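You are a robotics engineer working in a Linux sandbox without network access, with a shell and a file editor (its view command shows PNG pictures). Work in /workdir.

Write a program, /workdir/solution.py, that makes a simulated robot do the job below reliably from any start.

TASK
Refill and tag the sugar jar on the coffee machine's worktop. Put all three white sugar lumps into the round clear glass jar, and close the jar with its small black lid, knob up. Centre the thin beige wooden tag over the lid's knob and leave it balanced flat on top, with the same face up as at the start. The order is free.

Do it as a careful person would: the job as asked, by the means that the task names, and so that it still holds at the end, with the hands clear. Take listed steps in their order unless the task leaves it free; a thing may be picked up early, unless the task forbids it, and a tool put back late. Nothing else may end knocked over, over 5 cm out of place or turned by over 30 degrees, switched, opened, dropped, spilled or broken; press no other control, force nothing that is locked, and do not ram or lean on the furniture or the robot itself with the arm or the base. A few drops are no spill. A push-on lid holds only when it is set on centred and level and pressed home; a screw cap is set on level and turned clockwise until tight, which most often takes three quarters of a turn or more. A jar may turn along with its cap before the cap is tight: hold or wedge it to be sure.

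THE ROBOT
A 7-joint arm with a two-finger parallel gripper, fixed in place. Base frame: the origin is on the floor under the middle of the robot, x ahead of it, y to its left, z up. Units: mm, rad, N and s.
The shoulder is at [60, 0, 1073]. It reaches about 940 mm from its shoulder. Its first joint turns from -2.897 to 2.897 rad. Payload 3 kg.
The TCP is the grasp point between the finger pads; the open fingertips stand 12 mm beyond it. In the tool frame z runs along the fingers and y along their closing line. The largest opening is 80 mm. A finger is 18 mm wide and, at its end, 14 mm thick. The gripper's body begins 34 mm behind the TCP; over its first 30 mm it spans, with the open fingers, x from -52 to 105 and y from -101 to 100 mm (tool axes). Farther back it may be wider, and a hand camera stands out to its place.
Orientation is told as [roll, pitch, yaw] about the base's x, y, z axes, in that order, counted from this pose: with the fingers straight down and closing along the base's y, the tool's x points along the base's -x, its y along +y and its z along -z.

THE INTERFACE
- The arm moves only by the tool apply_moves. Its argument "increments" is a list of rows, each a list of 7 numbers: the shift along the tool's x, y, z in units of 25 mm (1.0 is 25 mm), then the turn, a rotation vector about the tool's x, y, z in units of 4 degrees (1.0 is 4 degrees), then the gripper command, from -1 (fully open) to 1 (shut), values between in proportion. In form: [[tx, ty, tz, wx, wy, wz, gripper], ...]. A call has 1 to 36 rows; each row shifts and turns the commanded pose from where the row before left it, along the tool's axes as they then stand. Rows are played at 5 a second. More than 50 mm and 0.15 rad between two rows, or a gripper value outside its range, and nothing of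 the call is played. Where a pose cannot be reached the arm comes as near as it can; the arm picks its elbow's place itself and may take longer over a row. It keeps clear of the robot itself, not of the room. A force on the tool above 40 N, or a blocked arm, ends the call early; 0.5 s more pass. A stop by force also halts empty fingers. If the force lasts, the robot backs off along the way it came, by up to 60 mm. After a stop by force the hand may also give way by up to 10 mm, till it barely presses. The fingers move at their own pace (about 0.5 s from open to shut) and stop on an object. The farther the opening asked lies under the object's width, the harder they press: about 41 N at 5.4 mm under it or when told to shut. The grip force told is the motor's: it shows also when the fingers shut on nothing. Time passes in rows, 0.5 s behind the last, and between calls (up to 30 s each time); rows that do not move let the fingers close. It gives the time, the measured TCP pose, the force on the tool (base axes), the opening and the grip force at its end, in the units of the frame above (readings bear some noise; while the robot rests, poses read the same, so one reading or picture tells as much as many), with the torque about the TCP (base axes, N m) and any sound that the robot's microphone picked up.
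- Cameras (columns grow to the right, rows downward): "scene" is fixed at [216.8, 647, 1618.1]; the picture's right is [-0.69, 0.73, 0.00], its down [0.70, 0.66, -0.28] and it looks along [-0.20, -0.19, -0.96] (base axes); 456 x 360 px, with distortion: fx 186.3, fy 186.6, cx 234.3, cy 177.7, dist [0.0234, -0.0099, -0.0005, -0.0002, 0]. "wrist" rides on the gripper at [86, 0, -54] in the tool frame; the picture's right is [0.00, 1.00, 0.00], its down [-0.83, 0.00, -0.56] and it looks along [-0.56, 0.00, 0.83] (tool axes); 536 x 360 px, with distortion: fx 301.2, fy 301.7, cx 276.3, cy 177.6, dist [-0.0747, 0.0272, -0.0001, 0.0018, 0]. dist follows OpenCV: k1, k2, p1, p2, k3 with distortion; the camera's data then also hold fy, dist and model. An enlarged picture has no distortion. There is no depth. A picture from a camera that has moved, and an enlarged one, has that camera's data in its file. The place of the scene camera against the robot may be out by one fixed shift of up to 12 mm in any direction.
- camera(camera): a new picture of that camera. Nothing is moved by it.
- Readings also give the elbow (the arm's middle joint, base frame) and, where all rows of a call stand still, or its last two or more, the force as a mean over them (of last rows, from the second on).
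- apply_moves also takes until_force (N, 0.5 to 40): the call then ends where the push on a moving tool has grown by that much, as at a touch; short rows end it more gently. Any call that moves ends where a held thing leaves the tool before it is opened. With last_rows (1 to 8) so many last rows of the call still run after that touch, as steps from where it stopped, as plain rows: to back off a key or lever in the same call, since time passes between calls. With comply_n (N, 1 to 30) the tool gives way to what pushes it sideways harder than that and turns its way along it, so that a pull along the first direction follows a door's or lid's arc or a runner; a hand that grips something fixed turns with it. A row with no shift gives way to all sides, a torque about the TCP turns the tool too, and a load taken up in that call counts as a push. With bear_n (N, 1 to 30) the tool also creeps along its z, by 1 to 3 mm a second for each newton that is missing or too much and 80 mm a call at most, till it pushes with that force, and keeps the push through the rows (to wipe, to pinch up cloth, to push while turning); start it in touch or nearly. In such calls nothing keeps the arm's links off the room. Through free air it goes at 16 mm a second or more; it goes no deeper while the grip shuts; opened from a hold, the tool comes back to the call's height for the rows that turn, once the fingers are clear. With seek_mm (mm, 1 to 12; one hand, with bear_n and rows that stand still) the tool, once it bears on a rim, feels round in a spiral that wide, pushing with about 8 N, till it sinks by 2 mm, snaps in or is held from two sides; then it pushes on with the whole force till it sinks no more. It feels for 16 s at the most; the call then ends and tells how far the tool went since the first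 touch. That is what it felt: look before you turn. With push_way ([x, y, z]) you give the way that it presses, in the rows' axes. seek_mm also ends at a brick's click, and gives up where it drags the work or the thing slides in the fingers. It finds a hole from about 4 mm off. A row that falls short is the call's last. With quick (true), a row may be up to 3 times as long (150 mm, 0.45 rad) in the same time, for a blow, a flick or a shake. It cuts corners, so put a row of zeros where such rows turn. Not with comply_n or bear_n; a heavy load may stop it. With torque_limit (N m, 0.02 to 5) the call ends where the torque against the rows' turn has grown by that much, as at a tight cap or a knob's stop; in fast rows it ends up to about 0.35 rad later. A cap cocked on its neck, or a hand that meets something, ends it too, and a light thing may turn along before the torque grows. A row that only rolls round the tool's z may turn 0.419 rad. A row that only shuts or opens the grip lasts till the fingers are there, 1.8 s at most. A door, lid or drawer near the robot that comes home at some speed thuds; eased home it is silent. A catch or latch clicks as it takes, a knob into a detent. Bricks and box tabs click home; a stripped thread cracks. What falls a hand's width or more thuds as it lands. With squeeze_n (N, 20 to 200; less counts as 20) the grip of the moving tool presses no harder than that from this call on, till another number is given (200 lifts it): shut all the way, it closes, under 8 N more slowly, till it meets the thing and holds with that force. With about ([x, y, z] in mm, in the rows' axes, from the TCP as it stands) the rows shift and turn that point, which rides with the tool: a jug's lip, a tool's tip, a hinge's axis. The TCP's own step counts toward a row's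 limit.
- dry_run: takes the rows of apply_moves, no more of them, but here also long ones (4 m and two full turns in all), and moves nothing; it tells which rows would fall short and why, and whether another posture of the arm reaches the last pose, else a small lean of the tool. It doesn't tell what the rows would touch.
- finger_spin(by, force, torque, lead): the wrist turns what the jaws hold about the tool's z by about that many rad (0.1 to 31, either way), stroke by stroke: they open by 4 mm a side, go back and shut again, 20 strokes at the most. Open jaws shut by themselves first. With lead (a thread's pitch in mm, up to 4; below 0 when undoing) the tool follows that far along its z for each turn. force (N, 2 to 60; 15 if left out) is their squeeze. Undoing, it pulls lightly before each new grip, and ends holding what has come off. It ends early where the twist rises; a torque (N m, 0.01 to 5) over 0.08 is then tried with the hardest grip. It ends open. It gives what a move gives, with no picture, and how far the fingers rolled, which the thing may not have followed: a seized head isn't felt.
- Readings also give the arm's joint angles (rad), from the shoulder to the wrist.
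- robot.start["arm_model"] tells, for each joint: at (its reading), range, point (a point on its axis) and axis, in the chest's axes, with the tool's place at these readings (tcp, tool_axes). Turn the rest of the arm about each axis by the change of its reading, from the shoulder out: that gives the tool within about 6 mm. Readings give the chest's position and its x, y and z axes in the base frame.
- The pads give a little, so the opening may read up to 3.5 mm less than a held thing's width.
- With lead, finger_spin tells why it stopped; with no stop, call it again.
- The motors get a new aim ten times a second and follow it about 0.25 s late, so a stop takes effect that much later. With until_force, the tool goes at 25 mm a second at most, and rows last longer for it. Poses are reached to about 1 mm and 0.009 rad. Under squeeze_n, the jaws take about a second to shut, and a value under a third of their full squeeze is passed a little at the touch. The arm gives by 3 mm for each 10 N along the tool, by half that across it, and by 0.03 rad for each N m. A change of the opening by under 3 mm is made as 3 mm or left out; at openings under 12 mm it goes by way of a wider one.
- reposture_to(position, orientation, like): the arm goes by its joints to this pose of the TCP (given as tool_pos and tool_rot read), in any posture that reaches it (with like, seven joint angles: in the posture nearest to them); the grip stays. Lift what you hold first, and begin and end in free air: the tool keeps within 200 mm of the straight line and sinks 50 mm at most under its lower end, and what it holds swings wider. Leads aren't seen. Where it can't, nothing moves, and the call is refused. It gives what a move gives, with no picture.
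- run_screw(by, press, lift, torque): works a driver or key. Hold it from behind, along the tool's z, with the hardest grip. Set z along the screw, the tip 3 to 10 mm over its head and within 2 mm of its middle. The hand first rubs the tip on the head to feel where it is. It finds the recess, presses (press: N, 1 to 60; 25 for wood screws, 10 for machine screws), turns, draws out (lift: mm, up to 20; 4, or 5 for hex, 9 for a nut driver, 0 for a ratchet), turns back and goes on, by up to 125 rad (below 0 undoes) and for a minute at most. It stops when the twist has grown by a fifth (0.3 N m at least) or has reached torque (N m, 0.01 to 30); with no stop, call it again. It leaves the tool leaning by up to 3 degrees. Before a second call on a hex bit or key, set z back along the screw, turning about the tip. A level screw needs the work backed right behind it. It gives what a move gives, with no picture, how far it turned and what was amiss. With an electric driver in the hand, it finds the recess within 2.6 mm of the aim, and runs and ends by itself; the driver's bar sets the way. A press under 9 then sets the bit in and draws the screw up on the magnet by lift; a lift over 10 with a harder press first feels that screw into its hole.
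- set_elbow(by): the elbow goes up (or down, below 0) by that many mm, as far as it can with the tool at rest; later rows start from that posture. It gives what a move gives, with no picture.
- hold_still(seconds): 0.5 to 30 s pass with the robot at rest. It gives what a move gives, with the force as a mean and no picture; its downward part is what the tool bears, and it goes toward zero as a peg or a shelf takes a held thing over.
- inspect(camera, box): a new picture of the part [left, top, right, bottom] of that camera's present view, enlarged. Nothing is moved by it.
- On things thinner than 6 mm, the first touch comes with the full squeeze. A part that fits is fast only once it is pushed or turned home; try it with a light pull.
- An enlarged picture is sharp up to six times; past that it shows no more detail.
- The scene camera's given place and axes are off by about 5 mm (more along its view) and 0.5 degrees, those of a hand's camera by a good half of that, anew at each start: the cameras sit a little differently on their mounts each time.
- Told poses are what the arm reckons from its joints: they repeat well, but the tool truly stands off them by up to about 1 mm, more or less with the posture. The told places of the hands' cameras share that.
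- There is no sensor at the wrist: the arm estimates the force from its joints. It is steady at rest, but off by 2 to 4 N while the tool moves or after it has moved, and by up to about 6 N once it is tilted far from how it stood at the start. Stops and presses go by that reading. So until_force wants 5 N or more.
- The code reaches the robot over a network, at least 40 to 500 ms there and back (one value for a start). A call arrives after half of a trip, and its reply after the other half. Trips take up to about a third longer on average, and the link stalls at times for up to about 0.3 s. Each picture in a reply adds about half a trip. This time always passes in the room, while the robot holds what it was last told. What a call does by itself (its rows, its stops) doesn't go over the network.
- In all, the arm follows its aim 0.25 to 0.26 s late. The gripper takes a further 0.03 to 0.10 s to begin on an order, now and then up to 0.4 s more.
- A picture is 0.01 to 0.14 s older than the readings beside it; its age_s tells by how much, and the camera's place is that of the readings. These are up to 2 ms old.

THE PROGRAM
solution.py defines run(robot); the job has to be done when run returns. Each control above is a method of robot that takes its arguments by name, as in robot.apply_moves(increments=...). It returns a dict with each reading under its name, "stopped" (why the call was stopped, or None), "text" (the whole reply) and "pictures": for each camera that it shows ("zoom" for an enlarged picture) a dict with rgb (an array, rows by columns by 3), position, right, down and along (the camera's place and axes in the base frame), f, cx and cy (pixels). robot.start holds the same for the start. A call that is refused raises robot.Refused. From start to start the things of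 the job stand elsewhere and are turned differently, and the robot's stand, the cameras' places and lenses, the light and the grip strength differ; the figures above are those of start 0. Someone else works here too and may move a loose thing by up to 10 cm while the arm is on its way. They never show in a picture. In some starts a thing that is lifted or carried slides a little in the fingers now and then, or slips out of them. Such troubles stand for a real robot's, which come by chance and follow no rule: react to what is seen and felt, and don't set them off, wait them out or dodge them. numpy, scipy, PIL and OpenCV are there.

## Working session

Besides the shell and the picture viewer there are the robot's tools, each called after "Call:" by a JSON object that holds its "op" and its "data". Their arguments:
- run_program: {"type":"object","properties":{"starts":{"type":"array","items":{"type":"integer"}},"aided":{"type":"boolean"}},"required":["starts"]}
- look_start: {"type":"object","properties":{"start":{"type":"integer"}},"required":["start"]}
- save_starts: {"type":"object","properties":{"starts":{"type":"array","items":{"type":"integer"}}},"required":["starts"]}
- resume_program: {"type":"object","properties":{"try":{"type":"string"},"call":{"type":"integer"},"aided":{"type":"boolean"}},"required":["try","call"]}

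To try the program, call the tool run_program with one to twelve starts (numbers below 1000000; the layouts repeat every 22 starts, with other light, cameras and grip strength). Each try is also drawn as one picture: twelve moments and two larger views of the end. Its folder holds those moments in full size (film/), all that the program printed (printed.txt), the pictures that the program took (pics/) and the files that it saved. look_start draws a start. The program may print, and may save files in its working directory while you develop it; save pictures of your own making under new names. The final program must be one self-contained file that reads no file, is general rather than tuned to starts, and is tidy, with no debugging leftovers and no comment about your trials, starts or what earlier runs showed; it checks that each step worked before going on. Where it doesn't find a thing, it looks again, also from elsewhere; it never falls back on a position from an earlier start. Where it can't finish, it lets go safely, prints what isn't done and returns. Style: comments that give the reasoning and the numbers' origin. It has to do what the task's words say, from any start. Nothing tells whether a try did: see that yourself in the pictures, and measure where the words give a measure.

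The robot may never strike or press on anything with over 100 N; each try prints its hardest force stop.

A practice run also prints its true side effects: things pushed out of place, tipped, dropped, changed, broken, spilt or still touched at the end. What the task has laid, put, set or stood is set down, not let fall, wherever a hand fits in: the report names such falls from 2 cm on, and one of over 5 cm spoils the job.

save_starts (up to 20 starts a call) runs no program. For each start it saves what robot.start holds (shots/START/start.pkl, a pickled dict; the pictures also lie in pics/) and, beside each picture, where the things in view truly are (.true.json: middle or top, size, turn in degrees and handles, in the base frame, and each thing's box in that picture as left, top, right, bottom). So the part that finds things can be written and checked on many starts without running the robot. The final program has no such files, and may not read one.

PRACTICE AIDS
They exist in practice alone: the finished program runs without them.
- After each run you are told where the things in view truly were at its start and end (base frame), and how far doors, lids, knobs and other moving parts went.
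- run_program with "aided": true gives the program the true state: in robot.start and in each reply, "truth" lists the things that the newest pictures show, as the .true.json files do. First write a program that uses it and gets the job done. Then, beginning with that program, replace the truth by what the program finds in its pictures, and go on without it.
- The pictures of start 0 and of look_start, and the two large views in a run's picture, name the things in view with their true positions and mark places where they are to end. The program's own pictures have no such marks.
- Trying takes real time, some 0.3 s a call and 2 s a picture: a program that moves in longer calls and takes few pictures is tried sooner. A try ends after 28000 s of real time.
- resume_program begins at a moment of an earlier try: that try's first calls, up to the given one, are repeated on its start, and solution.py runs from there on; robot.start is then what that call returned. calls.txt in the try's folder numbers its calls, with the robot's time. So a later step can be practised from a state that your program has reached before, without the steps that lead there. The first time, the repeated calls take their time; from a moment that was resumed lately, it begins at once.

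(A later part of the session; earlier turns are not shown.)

```bash
cd /workdir && sed -n 1,620p src/f_job.py
```

```text
# ------------------------------------------------------------------------------------- the job

# Places to look over the worktop from: u, v, h, yaw from facing the wall, pitch. The first three
# show all of it; the others look behind things, and vary the posture for the calibration.
LOOKOUTS = [(0, -230, 365, 0, 0), (170, -170, 300, 0.7, 0), (-170, -190, 300, -0.7, 0),
            (-170, -60, 230, 0, 0.3), (-30, -180, 200, 0, -0.35), (190, -60, 230, 0, 0.3)]
ZERO = np.zeros(6)
# For each kind: the opening to come with, the squeeze, and the widths that tell of a good hold.
GRIPS = {"lump": (30, 20, (9, 20)), "lid": (36, 35, (13, 20)), "tag": (62, 20, (43, 51))}
# For each kind: the height at which it is let go in or on the jar, and the hover above that.
# The fingers widen behind their pads and would meet the rim with the TCP 19 mm below it, so they
# go 12 mm deep with a lump. From higher hovers the wrist would reach the wall cupboard.
SEATS = {"lump": (JAR_H - 12, 65), "lid": (SEAT_H, 40), "tag": (KNOB_H, 27)}
LEANS = (0, -0.15, 0.15, -0.3, 0.3)     # pitches that gain reach, or room beside the brewer
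IN_PLACE = 46       # a jar that has had to give way ends within this of its place

# A way to work somewhere: how awkward it is, the opening, and its poses from a hover on.
Way = collections.namedtuple("Way", "cost opening poses")


def way_down(cost, opening, pose, room):
    """The way along the fingers, with a halt 30 mm short of the pose."""
    hover = backed(pose, max(room.top + HOVER - pose[2], 30))
    return Way(cost, opening, [hover, backed(pose, 30), pose])


def entries(poses, room):
    """A way's poses as they are; then, in case the brewer overhangs them, with the hand coming
    down before or beside the halt and sliding in from there, 10 mm lower."""
    yield poses
    if len(poses) == 3:
        hover, halt, last = poses
        for u, v in ((0, -70), (70, 0), (-70, 0), (0, -130)):
            aside, low = room.axes @ [u, v, 0], backed(halt, -10)
            yield [shifted(hover, aside), shifted(low, aside), low, last]


def grasps(thing, room, leans=None):
    """The ways to take the thing squarely, with these leans; without them, in any manner."""
    opening = GRIPS[thing.kind][0]
    period = {"lump": np.pi / 2, "tag": np.pi, "lid": np.pi / 6}[thing.kind]
    turns, skews = np.arange(0, 2 * np.pi - 0.1, period), [0]
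    manners = [(0, opening, 0, 0, 0)]   # cost, opening, roll, and the shifts ahead and aside
    if leans is None:
        leans = np.linspace(-0.7, 0.7, 15)      # beyond that the hand's body meets the worktop
        if thing.kind == "lump":
            # Up to 0.4 rad askew, the shutting pads turn a thing square to themselves.
            skews = [0, -0.2, 0.2, -0.4, 0.4]
            # With more roll the higher pad would pass over the lump. In a corner the hand may
            # also come wide open and off centre: one finger then rakes the lump in.
            manners += [(0.4, opening, roll, 0, 0) for roll in (-0.1, 0.1)]
            manners += [(1, 80, 0, 0, aside) for aside in (-28, 28)]
        elif thing.kind == "tag":
            skews = [0, -0.2, 0.2, -0.4, 0.4]
            manners = [(abs(ahead) / 50, 72, 0, ahead, 0) for ahead in (0, -28, 28)]
    ways = []
    for side, skew, pitch, manner in itertools.product(turns, skews, leans, manners):
        cost, opening, roll, ahead, aside = manner
        yaw = (room.facing if thing.kind == "lid" else thing.yaw) + side
        pose = np.r_[thing.foot + turn(UP * yaw) @ [ahead, 0, 0], yaw + skew, pitch, roll]
        axes = axes_of(pose)
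        if thing.kind == "lid":
            # The pads cover the knob, with the fingertips 20 mm above the lid's underside.
            aim, tips = LID_H - 10, 20
        else:
            aim, tips = thing.size[2] / 2, 3
        # The thing's middle, or the knob's, comes to lie 4 mm from the pads' ends.
        pose = shifted(pose, UP * aim - axes[:, 2] * (TIP - 4) + axes[:, 1] * aside)
        pose[2] = thing.foot[2] + tips - (fingers(opening) @ axes[2]).min()
        cost += abs(pitch) + 1.5 * abs(skew) + 0.1 * abs(wrap(yaw - room.facing))
        ways.append(way_down(cost, opening, pose, room))
    return ways


def pushes(jar, shift, parts):
    """The ways to slide the jar, with or without its lid. The open fingers cradle its wall, so it
    follows even a little askew; their friction keeps it from tipping."""
    ways, opening = [], 75
    touching = np.sqrt(JAR_R ** 2 - (opening / 2) ** 2) + 9     # from the TCP to the jar's middle
    for askew, side, lean, height in itertools.product((0, -0.3, 0.3), (0, np.pi), LEANS, (68, 78)):
        bearing = np.arctan2(shift[1], shift[0]) + askew
        ahead = turn(UP * bearing)[:, 0]
        touch = np.r_[jar.foot - ahead * touching + UP * height, bearing + side, lean, 0]
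        if min(part.distance(HAND @ axes_of(touch).T + touch[:3]).min() for part in parts) > 4:
            start = shifted(touch, -ahead * 11)
            ways.append(Way(abs(askew) + abs(lean) + height / 50, opening,
                            [shifted(start, UP * (HOVER - height)), start, touch,
                             shifted(touch, shift)]))
    return ways


def pose_over(place, yaw, held):
    """The pose at which a held thing (given for the ZERO pose) stands level on the place."""
    x, y, z = FINGERS_DOWN @ held.axes[:, 2]
    pose = np.array([0, 0, 0, yaw, np.arctan2(x, np.hypot(y, z)), np.arctan(y / z)])
    return shifted(pose, place - held.carried(ZERO, pose).foot)


class Job:
    TRIES = 6

    def __init__(self, robot):
        self.robot = robot
        self.arm = Arm(robot)
        self.chain = Chain(robot.start)
        self.mount = None
        self.room = None
        self.things = []        # what stands about, as last seen
        self.held = None        # what is in the fingers, as it would lie with the hand at ZERO
        self.pushed = np.zeros(3)
        self.filled = 0
        self.closed = self.tagged = False

    # ---- what is known

    def all(self, kind):
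        return [thing for thing in self.things if thing.kind == kind]

    def the(self, kind):
        if not self.all(kind):
            raise Trouble(f"the {kind} isn't to be seen")
        return self.all(kind)[0]

    def others(self, *things):
        return [other for other in self.things if other not in things]

    def on_jar(self, thing):
        return thing.foot[2] > self.room.top + JAR_H / 2

    def jar_things(self):
        """The jar, and the lid if that is on it."""
        return [self.the("jar")] + [lid for lid in self.all("lid") if self.on_jar(lid)]

    # ---- looking

    def look(self, box=None):
        self.arm.rest()
        reply = (self.robot.camera(camera="wrist") if box is None
                 else self.robot.inspect(camera="wrist", box=box))
        picture, = reply["pictures"].values()
        return View(picture, self.arm.pose, self.arm.opening, self.mount)

    def first_views(self):
        """The start's picture; then, for as long as asked, pictures all round."""
        arm = self.arm
        yield View(self.robot.start["pictures"]["wrist"], arm.pose, arm.opening, self.mount)
        # Nothing is known of the room yet. So the hand draws back toward the shoulder, stays
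        # high, and turns about the wrist, 200 mm above it.
        shoulder = self.chain.points[0]
        x, y, _ = arm.pose[:3] - shoulder
        bearing, reach = np.arctan2(y, x), np.hypot(x, y)
        wrist = arm.pose[:3] + UP * 200 - np.array([x, y, 0]) * np.clip(1 - 400 / reach, 0, 0.15)
        for pitch, turns in ((-0.3, (0, 0.8, 1.6, -0.8, -1.6)), (0.1, (-1.2, -0.4, 0.4, 1.2))):
            for yaw in bearing + np.array(turns):
                pose = backed(np.r_[wrist, yaw, pitch, 0], -200)
                pose[3] += 2 * np.pi * np.round((arm.pose[3] - yaw) / (2 * np.pi))
                if self.chain.follow(arm.joints, steps(arm.pose, pose, 30, 0.2)):
                    arm.sweep([pose])
                    yield self.look()
                    yield self.look([134, 70, 402, 250])    # far off, the bars blur unless enlarged

    def find_room(self):
        for view in self.first_views():
            frame = Room(np.r_[view.pose[:2], USUAL_TOP], 0)
            self.room, score = find_grille([view], frame, 760, np.arange(0, np.pi, 0.06), 2)
            # Other things match by up to 0.35.
            if score > 0.45:
                break
        else:
            raise Trouble("the coffee machine isn't to be seen")
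        views = self.look_round(LOOKOUTS[:3])
        self.room, score = find_grille(views, self.room, 110, np.arange(-0.07, 0.07, 0.01), 1)
        self.take_stock(views)
        views += self.look_round(LOOKOUTS[3:])
        self.mount, self.room.origin[2] = calibrate(views, self.room)
        self.room, _ = find_grille(views, self.room, 90, np.arange(-0.03, 0.03, 0.003), 0.5)
        self.take_stock(views)

    def look_round(self, lookouts):
        """The views from those of the lookouts that the arm can reach."""
        views = []
        for u, v, h, yaw, pitch in lookouts:
            pose = np.r_[self.room.at(u, v, h), self.room.facing + yaw, pitch, 0]
            route = self.planner(self.things).route(self.arm.joints, self.arm.pose, pose)
            if route:
                self.arm.sweep(route[0])
                views.append(self.look())
        return views

    def find_jar(self, views):
        """The open jar; or, if it was last seen closed, the jar and its lid; or nothing."""
        if any(map(self.on_jar, self.all("lid"))):
            return self.find_closed_jar(views)
        return find("jar", views, self.room, [])[:1]

    def find_closed_jar(self, views):
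        for lid in find_lid(views, self.room, SEAT_H):
            lid = fit(lid, views, self.room, [])    # the glass has to show round it
            if lid and lid.score > SURE["lid"]:
                return [Thing("jar", lid.foot - UP * SEAT_H), lid]
        return []

    def take_stock(self, views):
        if not views:
            raise Trouble("there is no way to look over the worktop")
        room = self.room
        jars = find("jar", views, room, [])[:1]
        self.closed = self.closed and not jars      # a lid that sits right hides the rim
        coasters = find("coaster", views, room, jars)[:1]
        lids, beside_jar = [], [view.past(*jars) for view in views]
        for lid in [] if self.closed else find_lid(beside_jar, room, COASTER_H / 2):
            bare = any(lid.apart(coaster) > COASTER_R for coaster in coasters)
            lids = find_lid(beside_jar, room, 0 if bare else COASTER_H, lid)
        things = (jars + lids if jars and lids else self.find_closed_jar(views) or jars + lids)
        tags = (find("tag", views, room, things) or find("tag", views, room, [], KNOB_H))[:1]
        if not things and any(map(self.on_jar, self.all("lid"))):
            # The tag may hide the lid. The jar is measured anew before anything is put on it.
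            things = self.jar_things()
        things += coasters + tags
        self.things = things + [lump for lump in find("lump", views, room, things)
                                if all(thing.distance(lump.foot + UP * 6) > 3 for thing in things)]

    def survey(self):
        """Looks everything over anew; if the count is wrong, from more places."""
        views = self.look_round(LOOKOUTS[:3])
        self.take_stock(views)
        if (not all(self.all(kind) for kind in ("jar", "lid", "tag"))
                or len(self.all("lump")) != max(3 - self.filled, 0)):
            behind = [(u, v + 70, HOVER, yaw, 0) for yaw in (-1.4, 1.4)
                      for u, v, _ in (self.room.local(jar.foot) for jar in self.all("jar"))]
            self.take_stock(views + self.look_round(LOOKOUTS[3:] + behind))

    def confirm(self, thing, view):
        """Measures the thing again where it was last seen."""
        beside = [other for other in self.things if other.apart(thing) > 20]
        if thing.kind == "lid" and not self.on_jar(thing):
            level = thing.foot[2] - self.room.top
            found, = find_lid([view.past(self.the("jar"))], self.room, level, thing) or [None]
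        else:
            found = fit(thing, [view], self.room, beside)
        if found is None or found.score < 0.8 * SURE[thing.kind]:
            if view.sees(thing.placed(outline(thing, view)[0]), self.room, beside).mean() < 0.7:
                return thing
            raise Trouble(f"the {thing.kind} is no longer where it was")
        self.things = self.others(thing) + [found]
        return found

    def mind_jar(self, view):
        """The jar is the one loose thing that is tall enough to be in the hand's way."""
        old, found = self.jar_things(), self.find_jar([self.past_load(view)])
        if found and 8 < found[0].apart(old[0]) < 130:
            self.things = self.others(*old) + found
            raise Trouble("the jar is no longer where it was")

    def past_load(self, view):
        return view.past(self.held.carried(ZERO, view.pose)) if self.held else view

    def measure_jar(self, view):
        """Measures the jar by its rim, or by its lid. Returns whether it stood where expected."""
        old = self.jar_things()
        found = fit(old[-1], [self.past_load(view)], self.room, [])
        if found is None or found.score < 0.8 * SURE[found.kind]:
            return False
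        self.things = self.others(*old) + [found]
        if found.kind == "lid":
            self.things.append(Thing("jar", found.foot - UP * SEAT_H))
        return True

    def check_jar(self, view):
        if not self.measure_jar(view):
            raise Trouble("the jar is no longer where it was")

    def seek_jar(self):
        """Looks for the jar from higher up, with the load kept over the worktop."""
        old = self.jar_things()
        u, v, _ = self.room.local(old[0].foot)
        for lookout in ((u, min(v + 30, -40), 260, 0, 0.1), (u, -150, 260, 0, 0),
                        (u / 2, -120, 300, -u / 400, 0)):
            found = self.find_jar([self.past_load(view) for view in self.look_round([lookout])])
            if found:
                self.things = self.others(*old) + found
                return
        raise Trouble("the jar isn't to be seen")

    def measure_held(self, view):
        """Where the load lies in the fingers now: it may have slid, or swung about the pads."""
        guess = self.held.carried(ZERO, view.pose)
        found = match_held(guess, view)
        if guess.kind == "lid":
            # The match is good to 2 mm and 4 degrees: within that, the grasp tells it better.
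            if (np.linalg.norm(found.foot - guess.foot) < 2.5
                    and found.axes[:, 2] @ guess.axes[:, 2] > np.cos(0.1)):
                return
        elif found.score < 0.42:    # a tag that is there scores over 0.5
            raise Trouble("the tag isn't to be seen in the fingers")
        self.held = found.carried(view.pose, ZERO)
< truncated lines 297-309 >
...ints, self.arm.pose, pose))

    def fits(self, way, aims):
        """Whether hand and arm find room at the way's end."""
        planner, last = self.planner(self.others(*aims), way.opening), way.poses[-1]
        return planner.hand_gap(last) >= planner.TIGHT and self.reaches(planner, last)

    def plan(self, ways, things, aims):
        """Finds the best way that the arm can reach and follow, touching none of the things but
        the aims. Returns the route to its hover and the way, or None."""
        joints, here = self.arm.joints, self.arm.pose
        beside = [thing for thing in things if thing not in aims]
        planners = {opening: self.planner(beside, opening) for opening in {w.opening for w in ways}}
        queue = sorted((way.cost, number, False) for number, way in enumerate(ways))
        while queue:
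            cost, number, weighed = heapq.heappop(queue)
            way = ways[number]
            close, last = planners[way.opening], way.poses[-1]
            if not weighed:
                # Each mm of gap that is missing to 16 mm counts like 2 degrees of lean.
                gap = close.hand_gap(last)
                if gap >= close.TIGHT:
                    heapq.heappush(queue, (cost + 0.035 * max(16 - gap, 0), number, True))
            elif self.reaches(close, last):
                for poses in entries(way.poses, self.room):
                    line = np.vstack([poses[0], path(poses, 15, 1)])
                    if all(close.hand_gap(pose) >= close.TIGHT for pose in line[::-1]):
                        route = self.planner(things, way.opening).route(joints, here, poses[0])
                        if route and close.clear(route[1], line) is not None:
                            return route[0], way._replace(poses=poses)
        return None

    def approach(self, plan):
        """Goes to the plan's hover, and returns its way."""
        if plan is None:
            raise Trouble("the hand finds no room")
        route, way = plan
        if not self.held:
            self.arm.grip(way.opening)
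        self.arm.sweep(route)
        return way

    def check_way(self, corners, aims):
        """Poses that were corrected after a closer look may use up half of the least gap."""
        poses = path([self.arm.pose, *map(self.arm.near, corners)], 15, 0.1)
        planner = self.planner(self.others(*aims))
        if planner.clear(self.arm.joints, poses, planner.TIGHT / 2) is None:
            raise Trouble("the hand's way is no longer clear")

    def plan_seat(self, load, things):
        """The plan for putting this load (given for the ZERO pose) into or onto the jar."""
        room, (height, hover) = self.room, SEATS[load.kind]
        jar, = [thing for thing in things if thing.kind == "jar"]
        place = jar.foot + UP * height
        ways = []
        for yaw in room.facing + np.arange(-8, 8) * np.pi / 8:
            # Edges show best with the dark worktop, not the floor, behind jar and load.
            behind = room.inset(place + turn(UP * yaw)[:, 0] * 150)
            cost = 0.1 * abs(yaw - room.facing) - min(behind, 60) / 600
            # With a lump it is the hand that has to be centred, and it may lean as it likes.
            poses = ([np.r_[place, yaw, lean, 0] for lean in LEANS] if load.kind == "lump"
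                     else [pose_over(place, yaw, load)])
            ways += [Way(cost + abs(pose[4]), GRIPS[load.kind][0], [shifted(pose, UP * hover), pose])
                     for pose in poses]
        return self.plan(ways, things, [jar, *filter(self.on_jar, things)])

    def settable(self, thing, lean, things):
        """Whether the thing, taken with this lean, can be set on the jar. The arm will stand
        differently by then, so 5 mm of height are kept in hand."""
        grasp = shifted(grasps(thing, self.room, [lean])[0].poses[-1], UP * 5)
        return self.plan_seat(thing.carried(grasp, ZERO), things) is not None

    def plan_grasp(self, thing, things):
        if thing.kind == "lump":
            return self.plan(grasps(thing, self.room), things, [thing])
        for lean in LEANS:
            plan = self.plan(grasps(thing, self.room, [lean]), things, [thing])
            if plan and self.settable(thing, lean, things):
                return plan
        return None

    def plan_put_down(self):
        """The plan for setting the load down in the open, so that it is easy to take again."""
        room, ways = self.room, []
        for u, v in itertools.product(range(-200, 300, 50), (-120, -70)):
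            place = room.at(u, v, 0)
            gap = min([thing.distance(place) for thing in self.things if thing.kind != "jar"]
                      + [jar.distance(place) - 70 for jar in self.all("jar")]
                      + [room.distance(place)])
            if gap > 55:
                for yaw in room.facing + np.arange(-4, 4) * np.pi / 4:
                    cost = abs(u) / 300 + abs(yaw - room.facing) / 3 - min(gap, 100) / 100
                    ways.append(way_down(cost, self.arm.opening + 14,
                                         pose_over(place, yaw, self.held), room))
        return self.plan(ways, self.things, [])

    # ---- taking and carrying

    def raise_elbow(self):
        """Move by move the elbow drifts aside, till the shoulder is at its limits. So it is set
        upright again now and then, in the free air before the worktop."""
        arm = self.arm
        if abs(arm.joints[2]) > 0.6 and self.look_round([(0, -260, 300, 0, 0)]):
            x, y, _ = arm.pose[:3] - self.chain.points[0]
            arm.reposture([np.arctan2(y, x), arm.joints[1], 0, arm.joints[3], 0, *arm.joints[5:]])

    def plan_push(self, thing):
        """The shortest shift of the jar after which the hand fits in at the thing."""
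        room, parts = self.room, self.jar_things()
        jar, beside, tag = parts[0], self.others(*parts), Thing("tag", room.origin)
        taking = [way for way in grasps(thing, room) if self.fits(way, [thing, *parts])]
        away = np.arctan2(*(jar.foot - thing.foot)[1::-1])
        bearings = away + np.array(sorted(np.arange(-7, 8) * np.pi / 12, key=abs))
        for length, bearing in itertools.product((25, 44, 65), bearings):
            shift = turn(UP * bearing)[:, 0] * length
            moved = [part.changed(shift) for part in parts]
            wall = moved[0].placed(circle(JAR_R + 5, 2))
            if (np.min([room.inset(wall), room.distance(wall),
                        *(other.distance(wall) for other in beside)]) < 0
                    or not self.plan(pushes(jar, shift, parts), self.things, parts)
                    or not self.plan(taking, beside + moved, [thing])):
                continue
            if np.linalg.norm(self.pushed + shift) < IN_PLACE:
                if any(self.settable(tag, lean, beside + moved) for lean in LEANS):
                    return shift
            elif thing.kind == "lump":      # the jar can go back before it is closed
                back = pushes(moved[0], -self.pushed - shift, moved)
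                if self.plan(back, self.others(thing, *parts) + moved, moved):
                    return shift
        raise Trouble(f"the hand finds no room at the {thing.kind}")

    def slide_jar(self, shift):
        arm, parts = self.arm, self.jar_things()
        plan = self.plan(pushes(parts[0], shift, parts), self.things, parts)
        hover, start, touch, end = self.approach(plan).poses
        self.mind_jar(self.look())
        arm.go(start)
        for pose in (touch, end):
            arm.feel(pose, 15)
        arm.grip(80)        # else the jar may stay wedged and come back with the fingers
        self.things = self.others(*parts) + [part.changed(shift) for part in parts]
        for change in (start - touch, hover - start):
            arm.go(arm.pose + change)
        self.survey()
        self.pushed = self.pushed + self.the("jar").foot - parts[0].foot

    def take(self, thing, plan):
        """Goes to the thing, measuring it twice on the way, and lifts it."""
        arm = self.arm
        _, squeeze, (narrowest, widest) = GRIPS[thing.kind]
        way = self.approach(plan)
        *entry, halt, grasp = way.poses
        halt = halt - grasp
        for corners in (entry[1:], []):
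            view = self.look()
            if not self.on_jar(thing):
                self.mind_jar(view)
            old, thing = thing, self.confirm(thing, view)
            spin = 0 if thing.kind == "lid" else wrap(thing.yaw - old.yaw)
            grasp = grasp + np.r_[thing.foot - old.foot, spin, 0, 0]
            self.check_way([*corners, grasp + halt, grasp], [thing])
            for pose in [*corners, grasp + halt]:
                arm.go(pose)
        if thing.kind == "tag":
            # The pads need all 4 mm of the tag's edge, so they find the worktop by touch.
            arm.go(shifted(grasp, UP * 6))
            arm.feel(shifted(grasp, -UP * 8))
            if arm.pose[2] > grasp[2]:
                raise Trouble("the fingers didn't come down beside the tag")
        elif arm.feel(grasp) and arm.pose[2] > grasp[2] + 2:
            raise Trouble(f"the fingers met something on the way to the {thing.kind}")
        held = thing.carried(arm.pose, ZERO)
        held.foot[1] = 0        # the fingers centre it as they shut
        arm.grip(0, squeeze_n=squeeze)
        if not narrowest < arm.opening < widest:
            arm.grip(way.opening)
            raise Trouble(f"the fingers didn't get the {thing.kind}")
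        self.held, self.things = held, self.others(thing)
        arm.sweep([arm.pose + halt, *map(arm.near, entry[::-1])], 15)
        self.check_hold()

    def put_down(self):
        """Sets the load on the worktop; there it comes to lie flat again."""
        arm = self.arm
        way = self.approach(self.plan_put_down())
        *entry, last = way.poses
        self.mind_jar(self.look())
        for pose in entry[1:]:
            arm.go(pose)
        arm.feel(backed(last, -10))
        if arm.pose[2] > last[2] + 15:
            raise Trouble(f"the {self.held.kind} met something on its way down")
        arm.grip(way.opening)
        self.held = None
        arm.sweep([arm.near(pose) for pose in entry[::-1]], 10)

    def fetch(self, kind):
        """Takes the thing of this kind that is nearest to the jar; or, if the hand finds no room
        there, the next one. If it finds room at none, the thing or the jar has to give way."""
        for _ in range(3):
            self.raise_elbow()
            self.the(kind)
            things = sorted(self.all(kind), key=self.the("jar").apart)
            for thing in things:
                plan = self.plan_grasp(thing, self.things)
                if plan:
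                    return self.take(thing, plan)
            plan = kind != "lump" and self.plan(grasps(thing, self.room), self.things, [thing])
            if plan:
                self.take(thing, plan)
                self.put_down()
                self.survey()
            else:
                self.slide_jar(self.plan_push(things[0]))
        raise Trouble(f"the hand finds no room at the {kind}")

    def holding(self):
        return self.held is not None and self.arm.opening > GRIPS[self.held.kind][2][0]

    def check_hold(self):
        if not self.holding():
            raise Trouble(f"the {self.held.kind} has slipped out of the fingers")

    def bring(self):
        """Carries the load to its hover over the jar, wherever that is now.
        Returns the view from there."""
        self.the("jar")
        for _ in range(4):
            self.approach(self.plan_seat(self.held, self.things))
            view = self.look()
            self.check_hold()
            if self.measure_jar(view):
                return view
            self.seek_jar()
        raise Trouble("the jar doesn't stay in its place")

    def set_on_jar(self, force):
        """Centres the load over the jar and lowers it until it bears.
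        Returns by how much it then stands too high."""
        arm, height = self.arm, SEATS[self.held.kind][0]
        self.measure_held(self.bring())
        for _ in range(3):
            seat = pose_over(self.the("jar").foot + UP * height, arm.pose[3], self.held)
            self.check_way([shifted(seat, UP * 15), seat], self.jar_things())
            arm.go(shifted(seat, UP * 15))
            view = self.look()
            self.check_hold()
            self.measure_held(view)
            if self.held.kind == "tag":     # the lid would hide the rim from here
                self.check_jar(view)
            load = self.held.carried(ZERO, arm.pose)
            if load.apart(self.the("jar")) < 1.2 and load.tilt < 0.04:
                break
        else:
            raise Trouble(f"the {load.kind} doesn't keep still in the fingers")
        seat = pose_over(self.the("jar").foot + UP * height, arm.pose[3], self.held)
        if not arm.feel(shifted(seat, -UP * 8), force, 2):
            raise Trouble(f"the {load.kind} met nothing to stand on")
        return arm.pose[2] - seat[2]

    def let_go(self, by):
        rise = SEATS[self.held.kind][1]
        self.arm.grip(self.arm.opening + by)
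        self.held = None
        self.arm.sweep([shifted(self.arm.pose, UP * 10)], 4)
        self.arm.sweep([shifted(self.arm.pose, UP * (rise - 10))], 15)

    # ---- the three steps

    def add_lump(self):
        arm = self.arm
        self.fetch("lump")
        self.bring()
        inside = np.r_[self.the("jar").foot + UP * SEATS["lump"][0], arm.pose[3:]]
        arm.go(shifted(inside, UP * 35))
        self.check_jar(self.look())
        inside[:2] = self.the("jar").foot[:2]
        if arm.feel(inside) and arm.pose[2] > inside[2] + 6:
            raise Trouble("the fingers met the jar's rim")
        self.check_hold()
        self.let_go(5)
        self.filled += 1

    def fill_jar(self):
        while self.all("lump"):
            self.add_lump()
            if not self.all("lump"):
                self.survey()   # none may be left on the worktop

    def put_jar_back(self):
        if np.linalg.norm(self.pushed) > IN_PLACE:
            self.slide_jar(-self.pushed)
        if np.linalg.norm(self.pushed) > IN_PLACE:
            raise Trouble("the jar didn't go back to its place")

    def close_jar(self):
        self.fetch("lid")
        # On the rim instead of in the mouth, the plug would stand 6 mm high.
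        if self.set_on_jar(10) > 3.5:
            raise Trouble("the lid doesn't sink into the jar")
        rim = self.the("jar")
        self.things.append(Thing("lid", rim.foot + UP * SEAT_H))
        self.let_go(14)
        # The plug has 3.5 mm of play in the mouth.
        if not self.measure_jar(self.look()) or self.the("lid").apart(rim) > 4:
            raise Trouble("the lid doesn't sit in the jar's mouth")
        self.closed = True

    def place_tag(self):
        if not self.closed:
            self.close_jar()
        self.fetch("tag")
```

```bash
cd /workdir && sed -n 295,312p src/f_job.py; echo ......; sed -n 618,690p src/f_job.py; cat src/c_plan.py
```

```text
            raise Trouble("the tag isn't to be seen in the fingers")
        self.held = found.carried(view.pose, ZERO)

    # ---- planning

    def planner(self, things, opening=None):
        load = None
        if self.held and self.held.kind != "lump":
            x, y, _ = self.held.corners().max(0)
            load = self.held.placed(box_skin((-x, x), (-y, y), (0, 4), 12)) @ FINGERS_DOWN
        return Planner(self.chain, self.room, things, opening or self.arm.opening, load)

    def reaches(self, planner, pose):
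        return any(planner.arm_gap(arrival, pose) > planner.TIGHT - 1
                   for _, arrival in planner.arrivals(self.arm.joints, self.arm.pose, pose))

    def fits(self, way, aims):
        """Whether hand and arm find room at the way's end."""
......
        if not self.closed:
            self.close_jar()
        self.fetch("tag")
        if self.set_on_jar(6) > 4:
            raise Trouble("the tag doesn't lie on the knob")
        self.check_jar(self.look())
        tag = Thing("tag", self.the("jar").foot + UP * KNOB_H,
                    turn(UP * self.held.carried(ZERO, self.arm.pose).yaw))
        self.things.append(tag)
        self.let_go(14)
        tag = self.confirm(tag, self.look())
        if tag.score < SURE["tag"] or tag.apart(self.the("lid")) > 3:
            raise Trouble("the tag doesn't lie flat and centred")
        for view in self.look_round(LOOKOUTS[:1]):
            self.confirm(tag, view)
        self.tagged = True

    # ---- setbacks

    def withdraw(self):
        """Back along the fingers, the way the hand came, till the fingertips are above the jar."""
        arm = self.arm
        rise = self.room.top + HOVER + 2 - arm.pose[2]
        if rise > 0:
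            arm.feel(backed(arm.pose, rise / -axes_of(arm.pose)[2, 2]), 20, 5)

    def clear_hand(self):
        self.arm.rest()
        if not self.holding():
            self.held = None
        self.withdraw()
        if self.held:
            self.put_down()

    def persist(self, step):
        """Does the step. After a setback, it begins anew with an empty hand and a new look."""
        for attempt in range(self.TRIES):
            try:
                if attempt:
                    self.clear_hand()
                    self.survey()
                return step()
            except Trouble as trouble:
                print(f"Setback: {trouble}.")
        self.clear_hand()
        self.survey()

    def work(self):
        self.find_room()
        for step in (self.fill_jar, self.put_jar_back, self.close_jar):
            self.persist(step)
        if self.closed:
            self.persist(self.place_tag)

    def undone(self):
        return [words for words, done in (
            (f"only {self.filled} of the lumps are known to be in the jar", self.filled >= 3),
            ("the jar isn't back in its place", np.linalg.norm(self.pushed) < IN_PLACE),
            ("the jar isn't closed", self.closed),
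            ("the tag isn't on the knob", self.tagged)) if not done]


def run(robot):
    job = Job(robot)
    try:
        job.work()
    except Trouble as trouble:
        print(f"Stopped: {trouble}.")
    for words in job.undone():
        print(f"Not done: {words}.")
# ---------------------------------------------------------------------------- the arm's model

# The hand's outline in the tool frame, measured in pictures of it.
HAND = np.vstack([
    box_skin((-21, 21), (-101, 100), (-34, -56), 14),       # body, thinner toward the fingers
    box_skin((-28, 28), (-101, 100), (-70, -112), 22),
    box_skin((-52, -30), (-16, 16), (-43, -82), 14),        # block on the side
    box_skin((72, 106), (-15, 15), (-46, -84), 19),         # camera ...
    np.linspace([35, 0, -96], [70, 0, -78], 3),             # ... and its stalk
    box_skin((-37, 37), (-91, -45), (-116, -156), 25),      # guiding grip on the wrist
    box_skin((-6, 6), (50, 106), (-90, -131), 28)])         # cable
# One finger, with y counted from its pad: 15 mm thick at the pad, 26 mm from 23 mm farther back.
FINGER = np.vstack([box_skin((-9, 9), (0, 15), (TIP, -6), 6),
                    box_skin((-10, 10), (14, 21), (-14, -15), 7),
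                    box_skin((-10, 10), (14, 26), (-23, -34), 12)])


def fingers(opening):
    one = FINGER + [0, opening / 2, 0]
    return np.vstack([one, one * [1, -1, 1]])


class Chain:
    """The arm's joints. The arm follows a line with the least joint motion, and so does this."""

    def __init__(self, start):
        model, chest = start["arm_model"], np.array(start["chest position"])
        self.home = np.array(model["at"])
        self.limits = np.array(model["range"])
        self.points = np.array(model["point"]) + chest
        self.lines = np.array(model["axis"])
        self.tcp = np.array(model["tcp"]) + chest
        self.tool_axes = np.array(model["tool_axes"]).T

    def frames(self, joints):
        """The TCP, the tool's axes, and each joint's place and axis."""
        rotation, shift, points, lines = np.eye(3), np.zeros(3), [], []
        for point, line, angle in zip(self.points, self.lines, joints - self.home):
            points.append(rotation @ point + shift)
            lines.append(rotation @ line)
            step = turn(lines[-1] * angle)
            rotation, shift = step @ rotation, step @ (shift - points[-1]) + points[-1]
        return (rotation @ self.tcp + shift, rotation @ self.tool_axes,
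                np.array(points), np.array(lines))

    def spare(self, joints):
        """The least angle left to a limit. Under 0.5 rad the elbow is all but stretched."""
        return min(*(joints - self.limits[:, 0]), *(self.limits[:, 1] - joints), joints[3] - 0.5)

    def follow(self, joints, poses):
        """The joint angles at each pose in turn, or None if they come within 0.1 rad of a limit.
        To get away from where it is already that tight, the arm may use up the rest."""
        track, spare = [], self.spare(joints)
        least = min(np.clip(spare - 0.1, 0, 0.1), spare - 0.01)
        for pose in poses:
            axes = axes_of(pose)
            for _ in range(6):
                tcp, now, points, lines = self.frames(joints)
                miss = np.r_[(pose[:3] - tcp) / 1000, turn_vector(axes @ now.T)]
                if np.linalg.norm(miss) < 0.002:
                    break
                slope = np.vstack([np.cross(lines, tcp - points).T / 1000, lines.T])
                joints = joints + slope.T @ np.linalg.solve(slope @ slope.T + 1e-4 * np.eye(6), miss)
            else:
                return None
            if self.spare(joints) < least:
                return None
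            track.append(joints)
        return track

    def balls(self, joints, pose):
        """Spheres that cover wrist and forearm (fitted to pictures): middles and radii."""
        tcp, axes, points, lines = self.frames(joints)
        wrist, forearm, across, back = points[5], lines[4], lines[5], -axes[:, 2]
        balls = [(tcp + back * d, 47) for d in (150, 178, 207, 245)]
        balls += [((tcp + back * 207 + wrist) / 2, 52), (points[3], 80)]
        balls += [(wrist - forearm * d + across * s, r) for d, s, r in (
            (0, -12, 54), (0, 35, 54), (0, 80, 57), (60, 85, 48), (120, 75, 45), (170, 40, 56),
            (220, 0, 64), (280, 0, 64))]
        return (np.array([b for b, _ in balls]) + pose[:3] - tcp, np.array([r for _, r in balls]))


class Planner:
    """Plays moves through on the model and tells how near they come to anything."""

    TIGHT = 6.0     # the least gap at a grasp: the error of the room's place and of the model
    ROOMY = 20.0    # kept free on the way, where start and goal allow it

    def __init__(self, chain, room, things, opening, load=None):
        self.chain, self.room, self.things = chain, room, things
        self.fingers = fingers(opening)
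        self.outline = np.vstack([HAND, self.fingers] + ([] if load is None else [load]))

    def hand_gap(self, pose):
        points = self.outline @ axes_of(pose).T + pose[:3]
        gaps = self.room.distance(points, within=30.0)
        # The camera measures close by where the fingers go and where loose things stand,
        # so 4 mm less will do for those.
        gaps[len(HAND):] += 4
        for thing in self.things:
            if thing.distance(points.mean(0)) < 200:
                gaps = np.minimum(gaps, thing.distance(points) + 4)
        return min(gaps.min(), points[:len(HAND), 2].min() - self.room.top)

    def arm_gap(self, joints, pose):
        middles, radii = self.chain.balls(joints, pose)
        gaps = [self.room.distance(middles, within=110.0), middles[:, 2] - self.room.top]
        gaps += [thing.distance(middles) for thing in self.things]
        # The links' places are known less well than the hand's.
        return (np.min(gaps, axis=0) - radii).min() - 2

    def clear(self, joints, poses, wanted=TIGHT):
        """The last joint angles, if the arm follows the poses with the wanted gaps; else None."""
        wanted = np.broadcast_to(wanted, len(poses))
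        if any(self.hand_gap(p) < w for p, w in zip(poses[::-1], wanted[::-1])):
            return None
        track = self.chain.follow(joints, poses)
        if track is None or any(self.arm_gap(q, p) < w for q, p, w in zip(track, poses, wanted)):
            return None
        return track[-1]

    def arrivals(self, joints, start, goal):
        """The goal, with its yaw counted on from the start's each way that the wrist can turn,
        and about the joint angles with which the arm would get there."""
        # The last joint takes up the change of yaw, less the arm's swing about the shoulder.
        x0, y0, _ = start[:3] - self.chain.points[0]
        x1, y1, _ = goal[:3] - self.chain.points[0]
        swing = wrap(np.arctan2(y1, x1) - np.arctan2(y0, x0))
        low, high = self.chain.limits[6]
        short = wrap(goal[3] - start[3])
        for spin in (short, short - np.copysign(2 * np.pi, short)):
            if low - 0.5 < joints[6] + swing - spin < high + 0.5:
                end = np.r_[goal[:3], start[3] + spin, goal[4:]]
                via = np.r_[self.room.at(0, -180, 200), start[3] + spin / 2, 0, 0]
                track = (self.chain.follow(joints, steps(start, end, 60, 0.4))
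                         or self.chain.follow(joints, path([start, via, end], 60, 0.4)))
                if track:
                    yield end, track[-1]

    def ways_out(self, pose):
        """Ways from the pose: back along the fingers, then upright to the air before the brewer."""
        ways = [[]]
        height = self.room.local(pose[:3])[2]
        for rise in {max(h - height, 0) for h in (HOVER, 200)}:
            lifted = [backed(pose, rise / -axes_of(pose)[2, 2])] if rise > 2 else []
            ways += [lifted] if lifted else []
            last = ([pose] + lifted)[-1]
            u, v, h = self.room.local(last[:3])
            ways += [lifted + [np.r_[self.room.at(u, front, h), pose[3], 0, 0]]
                     for front in (-70, -130, -180) if v > front + 10]
        return ways

    def route(self, joints, start, goal):
        """The shortest clear route, as (corners, joint angles at the goal), or None."""
        gap_start = min(self.hand_gap(start), self.arm_gap(joints, start))
        for end, arrival in self.arrivals(joints, start, goal):
            gap_end = min(self.hand_gap(end), self.arm_gap(arrival, end))
            if gap_end < self.TIGHT - 2:
                continue
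            routes = [np.array([start, *out, *back[::-1], end])
                      for out in self.ways_out(start) for back in self.ways_out(end)]
            routes.sort(key=lambda r: (np.linalg.norm(np.diff(r[:, :3], axis=0), axis=1) + 40).sum())
            for corners in routes:
                poses = path(corners, 20, 0.15)
                gone, left = poses[:, :3] - start[:3], poses[:, :3] - end[:3]
                # Away from either end the fingertips stay above the jar, wherever it may be now.
                lowest = np.minimum(start[2] + np.hypot(gone[:, 0], gone[:, 1]) * 0.9,
                                    end[2] + np.hypot(left[:, 0], left[:, 1]) * 0.9)
                if (poses[:, 2] + 3 < lowest.clip(max=self.room.top + HOVER)).any():
                    continue
                # Near either end the gap need only grow from what it is there.
                wanted = np.minimum(gap_start - 2 + np.linalg.norm(gone, axis=1) / 25,
                                    gap_end - 2 + np.linalg.norm(left, axis=1) / 25)
                last = self.clear(joints, poses, wanted.clip(max=self.ROOMY))
                if last is not None:
                    return corners[1:], last
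        return None
```

```bash
cd /workdir && cat src/b_geom.py; cat dev/aid.py
```

```text
# ---------------------------------------------------------------------------------- geometry

def turn(vector):
    return cv2.Rodrigues(np.asarray(vector, float))[0]


def turn_vector(matrix):
    skew = np.array([matrix[2, 1] - matrix[1, 2], matrix[0, 2] - matrix[2, 0],
                     matrix[1, 0] - matrix[0, 1]]) / 2
    sine = np.linalg.norm(skew)
    return skew if sine < 1e-9 else skew / sine * np.arctan2(sine, (np.trace(matrix) - 1) / 2)


FINGERS_DOWN = np.diag([-1.0, 1.0, -1.0])


def axes_of(pose):
    """The tool's axes, as columns."""
    return turn(UP * pose[3]) @ FINGERS_DOWN @ turn([0, pose[4], 0]) @ turn([pose[5], 0, 0])


def pose_of(reading):
    roll, pitch, yaw = reading["tool_rot"]
    # FINGERS_DOWN flips x, so the roll changes its sign on the way into the tool's axes.
    return np.array([*reading["tool_pos"], yaw, pitch, -roll])


def wrap(angle, period=2 * np.pi):
    return (angle + period / 2) % period - period / 2


def shifted(pose, shift):
    return pose + np.r_[shift, 0, 0, 0]


def backed(pose, mm):
    """The pose drawn back along the fingers."""
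    return shifted(pose, -axes_of(pose)[:, 2] * mm)


def steps(start, end, mm, rad):
    """Poses from start (left out) to end, at most mm and rad apart."""
    change = end - start
    count = max(np.linalg.norm(change[:3]) / mm, np.abs(change[3:]).sum() / rad, 1)
    return np.linspace(start, end, int(np.ceil(count)) + 1)[1:]


def path(corners, mm, rad):
    return np.vstack([steps(a, b, mm, rad) for a, b in zip(corners, corners[1:])])


def circle(radius, height, count=48):
    angle = np.arange(count) * 2 * np.pi / count
    return np.column_stack([radius * np.cos(angle), radius * np.sin(angle), np.full(count, height)])


def box_distance(points, box):
    """Signed distance to the box with these ranges along the axes."""
    x, y, z = (np.abs(points[..., i] - (low + high) / 2) - (high - low) / 2
               for i, (low, high) in enumerate(box))
    return (np.sqrt(np.maximum(x, 0) ** 2 + np.maximum(y, 0) ** 2 + np.maximum(z, 0) ** 2)
            + np.minimum(np.maximum(np.maximum(x, y), z), 0))


def box_skin(x, y, z, spacing):
    """Points on the surface of the box with these ranges."""
    lines = [np.linspace(a, b, int(np.ceil(abs(b - a) / spacing)) + 1) for a, b in (x, y, z)]
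    grid = np.stack(np.meshgrid(*lines, indexing="ij"), -1)
    skin = np.ones(grid.shape[:3], bool)
    skin[1:-1, 1:-1, 1:-1] = False
    return grid[skin]


class Thing:
    """A loose thing: the middle of its underside, and its axes."""

    def __init__(self, kind, foot, axes=np.eye(3), size=None):
        self.kind = kind
        self.foot = np.array(foot, float)
        self.axes = axes
        self.size = {"lump": LUMP, "tag": TAG}.get(kind) if size is None else size
        self.score = 0.0    # the share of its outline that the pictures confirm

    @property
    def yaw(self):
        return np.arctan2(self.axes[1, 0], self.axes[0, 0])

    @property
    def tilt(self):
        return np.arccos(min(self.axes[2, 2], 1))

    def placed(self, points):
        return points @ self.axes.T + self.foot

    def changed(self, shift, rotation=(0, 0, 0)):
        return Thing(self.kind, self.foot + shift, turn(rotation) @ self.axes, self.size)

    def carried(self, old, new):
        """The thing after the hand that holds it has gone from one pose to another."""
        rotation = axes_of(new) @ axes_of(old).T
        return Thing(self.kind, new[:3] + rotation @ (self.foot - old[:3]), rotation @ self.axes,
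                     self.size)

    def apart(self, other):
        return np.linalg.norm((self.foot - other.foot)[:2])

    def corners(self):
        """The corners of its convex outline in its own axes; of the lid, those of the disc."""
        if self.kind == "lid":
            return np.vstack([circle(LID_R, h, 36) for h in DISC_H])
        if self.kind == "coaster":
            return np.vstack([circle(COASTER_R, h, 36) for h in (0, COASTER_H)])
        if self.kind == "jar":
            return np.vstack([circle(JAR_R - 8, 0), circle(JAR_R, 25), circle(JAR_R, 70),
                              circle(LID_R, JAR_H)])
        return np.array(list(itertools.product((-0.5, 0.5), (-0.5, 0.5), (0, 1)))) * self.size

    def distance(self, points):
        """Signed distance of the points from the thing."""
        local = (points - self.foot) @ self.axes
        if self.size is not None:
            return box_distance(local, self.size[:, None] * [(-0.5, 0.5), (-0.5, 0.5), (0, 1)])
        radius, height = np.hypot(local[..., 0], local[..., 1]), local[..., 2]

        def drum(r, top):
            side, end = radius - r, np.abs(height - top / 2) - top / 2
            return (np.hypot(np.maximum(side, 0), np.maximum(end, 0))
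                    + np.minimum(np.maximum(side, end), 0))

        if self.kind == "coaster":
            return drum(COASTER_R, COASTER_H)
        if self.kind == "lid":
            return np.minimum(drum(LID_R, 15), drum(KNOB_R, LID_H))
        # The jar's shoulder slopes in by 30 degrees from 70 mm up.
        return np.maximum(drum(JAR_R, JAR_H), 0.866 * (radius - JAR_R) + 0.5 * (height - 72))


class Room:
    """The fixed furniture, as measured from the middle of the drip tray's front edge:
    u runs to the right, v toward the wall and h up from the worktop."""

    WORKTOP = ((-290, 345), (-190, 430))
    TRAY = ((-68, 68), (-2, 320), (0, 23))
    BREWER = [((-62, 62), (138, 320), (0, 257)),        # column and tank
              ((-67, 67), (6, 250), (175, 257)),        # head, with the brew button
              ((-14, 14), (38, 78), (150, 175)),        # spout
              ((66, 88), (84, 116), (188, 220)),        # cup size dial
              ((-50, 50), (-10, 150), (257, 292))]      # pod lid and its handle
    AROUND = [((-290, 360), (100, 430), (468, 1400)),   # wall cupboard
              ((-180, 240), (74, 100), (468, 1400)),    # its doors, which stand ajar
              ((-80, 140), (48, 74), (468, 1400)),
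              ((-28, 102), (4, 48), (498, 542)),        # their knobs
              ((195, 325), (235, 365), (0, 372)),       # water pitcher
              ((275, 320), (180, 240), (55, 245)),      # its handle
              ((345, 1100), (-270, 430), (-915, 14)),   # range
              ((345, 1100), (-80, 430), (640, 1400)),   # its hood
              ((-420, 1100), (400, 600), (-915, 1400))]  # wall and door frame
    ALL = [TRAY] + BREWER + AROUND

    def __init__(self, origin, yaw):
        self.origin = np.array(origin, float)
        self.yaw = yaw
        self.axes = turn(UP * yaw)

    @property
    def top(self):
        return self.origin[2]

    @property
    def facing(self):
        """The tool's yaw at which the hand camera looks toward the wall."""
        return self.yaw + np.pi / 2

    def at(self, u, v, h):
        return self.origin + self.axes @ [u, v, h]

    def local(self, points):
        return (points - self.origin) @ self.axes

    def inset(self, points):
        """How far inside the worktop's edges the points lie."""
        local = self.local(points)
        (left, right), (front, back) = self.WORKTOP
        u, v = local[..., 0], local[..., 1]
        return np.minimum(np.minimum(u - left, right - u), np.minimum(v - front, back - v))

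    def distance(self, points, boxes=ALL, within=np.inf):
        """How far the points are from the nearest of the boxes, up to the given distance."""
        local = self.local(points)
        flat, boxes = local.reshape(-1, 3), np.array(boxes, float)
        near = ((boxes[..., 0] < flat.max(0) + within) & (boxes[..., 1] > flat.min(0) - within))
        gaps = [box_distance(local, box) for box in boxes[near.all(1)]]
        return np.min(gaps + [np.full(local.shape[:-1], within)], axis=0)




# ======================= development logging (not part of the final program)
import pickle, time, traceback
np.set_printoptions(precision=1, suppress=True, linewidth=200)
LOG = []
KIND = {'sugar lump': 'lump', 'sugar lump jar': 'jar', 'wooden jar tag': 'tag', 'sugar jar lid': 'lid'}
STATE = {}
DBG = open('dbg.txt', 'w')
_print = print
def print(*a, **k):
    _print(*a, file=DBG, flush=True)
    if str(a[0]).startswith(('Setback', 'Stopped', 'Not done')): _print(str(a[0])[:90])


class Spy:
    def __init__(s, r): s.r = r; s.start = r.start; s.Refused = r.Refused; s.truth = None; s.n = 0
    def __getattr__(s, name):
        def call(**kw):
            out = getattr(s.r, name)(**kw); s.n += 1
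            if name in ('camera', 'inspect'): s.truth = out.get('truth'); s.pic = list(out['pictures'].values())[0]
            elif out.get('stopped') or 'heard' in out['text']:
                print(f'  [{s.n}] stop:', str(out.get('stopped'))[:70], out['tool_pos'], 'w', out['gripper_width'], [l for l in out['text'].split('\n') if 'heard' in l])
            return out
        return call


def show(t, room): return f"{t.kind}{room.local(t.foot)} y{np.degrees(wrap(t.yaw - room.yaw)):.0f} t{np.degrees(t.tilt):.1f} s{t.score:.2f}"
def true_things(T):
    T = T['things'] if isinstance(T, dict) else T
    return [(KIND[t['name']], np.array([*t['centre'][:2], t['foot_top_z'][0]]), t['yaw'], t['tilt']) for t in T or [] if t['name'] in KIND]
def err(job, t):
    c = [x for x in true_things(job.robot.truth) if x[0] == t.kind]
    if not c: return ''
    x = min(c, key=lambda x: np.linalg.norm(x[1] - t.foot))
    return f" err{t.foot - x[1]} truetilt {x[3]}"


_look = Job.look
def look(self, box=None):
    v = _look(self, box)
    import inspect as I
    who = '/'.join(f.function for f in I.stack()[1:6] if f.function not in ('wrapped', 'work', 'run', '_run'))
    LOG.append(dict(tag=who, pic=v.picture, rd={k: x for k, x in self.arm.reading.items() if k != 'pictures'}, truth=self.robot.truth, mount=self.mount,
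                    room=self.room and (self.room.origin.copy(), self.room.yaw), call=self.robot.n, closed=self.closed,
                    things=[(t.kind, t.foot, t.axes, t.size) for t in self.things], held=self.held and (self.held.kind, self.held.foot, self.held.axes, self.held.size)))
    for k, p, yaw, tilt in true_things(self.robot.truth):
        old = STATE.setdefault(k, [])
        if not any(np.linalg.norm(p - o) < 2.5 for o in old):
            if old and not (self.held and self.held.kind == k and np.linalg.norm(p - v.pose[:3]) < 60) and (k != 'lump' or len(old) >= 3):
                print(f'  TRUTH new place: {k} {self.room.local(p)} tilt {tilt} (look {len(LOG) - 1})')
            old.append(p)
        if self.held and self.held.kind == k and np.linalg.norm(p - v.pose[:3]) < 60:
            print(f'  TRUTH in hand: {k} {(p - v.pose[:3]) @ axes_of(v.pose)} tilt {tilt} w {self.arm.opening} (look {len(LOG) - 1})')
    return v
Job.look = look


def spy(name, after):
    f = getattr(Job, name)
    def wrapped(self, *a, **k):
        out = f(self, *a, **k)
        print(f'[{self.robot.n}|{len(LOG) - 1}|{self.arm.reading["time_s"]:.0f}s] {name}:', after(self, out, *a))
        return out
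    setattr(Job, name, wrapped)


def posetxt(j, p): return None if p is None else f"{j.room.local(p[:3])} {np.degrees([wrap(p[3] - j.room.facing), p[4], p[5]])}"
spy('take_stock', lambda j, o, *a: '; '.join(show(t, j.room) for t in j.things))
spy('find_room', lambda j, o: f"{j.room.origin} {np.degrees(j.room.yaw):.2f} mount {j.mount[:3]} {np.degrees(j.mount[3:]).round(2).tolist()}")
spy('confirm', lambda j, o, *a: show(o, j.room) + err(j, o))
spy('approach', lambda j, o, *a: posetxt(j, o.poses[-1]) + f' open {o.opening} q3 {j.arm.joints[2]:.2f}')
spy('take', lambda j, o, t, p: f"{t.kind} w {j.arm.opening}")
spy('measure_jar', lambda j, o, *a: f"{o} " + show(j.jar_things()[-1], j.room) + err(j, j.jar_things()[-1]))
spy('seek_jar', lambda j, o, *a: show(j.jar_things()[-1], j.room) + err(j, j.jar_things()[-1]))
spy('measure_held', lambda j, o, v: f"{j.held.foot @ FINGERS_DOWN} tilt {np.degrees(j.held.tilt):.1f} s{j.held.score:.2f}" + err(j, j.held.carried(ZERO, v.pose)))
spy('slide_jar', lambda j, o, *a: '')
_rep = Arm.reposture
def reposture(self, like):
    p = self.pose; _rep(self, like); print('reposture', np.round(like, 2).tolist(), self.joints.tolist(), self.pose - p, self.reading.get('stopped'))
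Arm.reposture = reposture
spy('put_down', lambda j, o, *a: '')
_match = match_held
def match_held(lid, view):
    f = _match(lid, view); print('   match', (f.foot - lid.foot) @ axes_of(view.pose), f'{np.degrees(turn_vector(f.axes @ lid.axes.T) @ axes_of(view.pose))} {f.score:.2f}'); return f
spy('set_on_jar', lambda j, o, *a: f"{o:.1f}")
def show_truth(robot): return ''
_run = run
def run(robot):
    try: _run(Spy(robot))
    except Exception: print(traceback.format_exc()); _print('EXCEPTION')
    finally: pickle.dump(LOG, open('log.pkl', 'wb')); print('cpu', time.process_time()); print('END', show_truth(robot))
```

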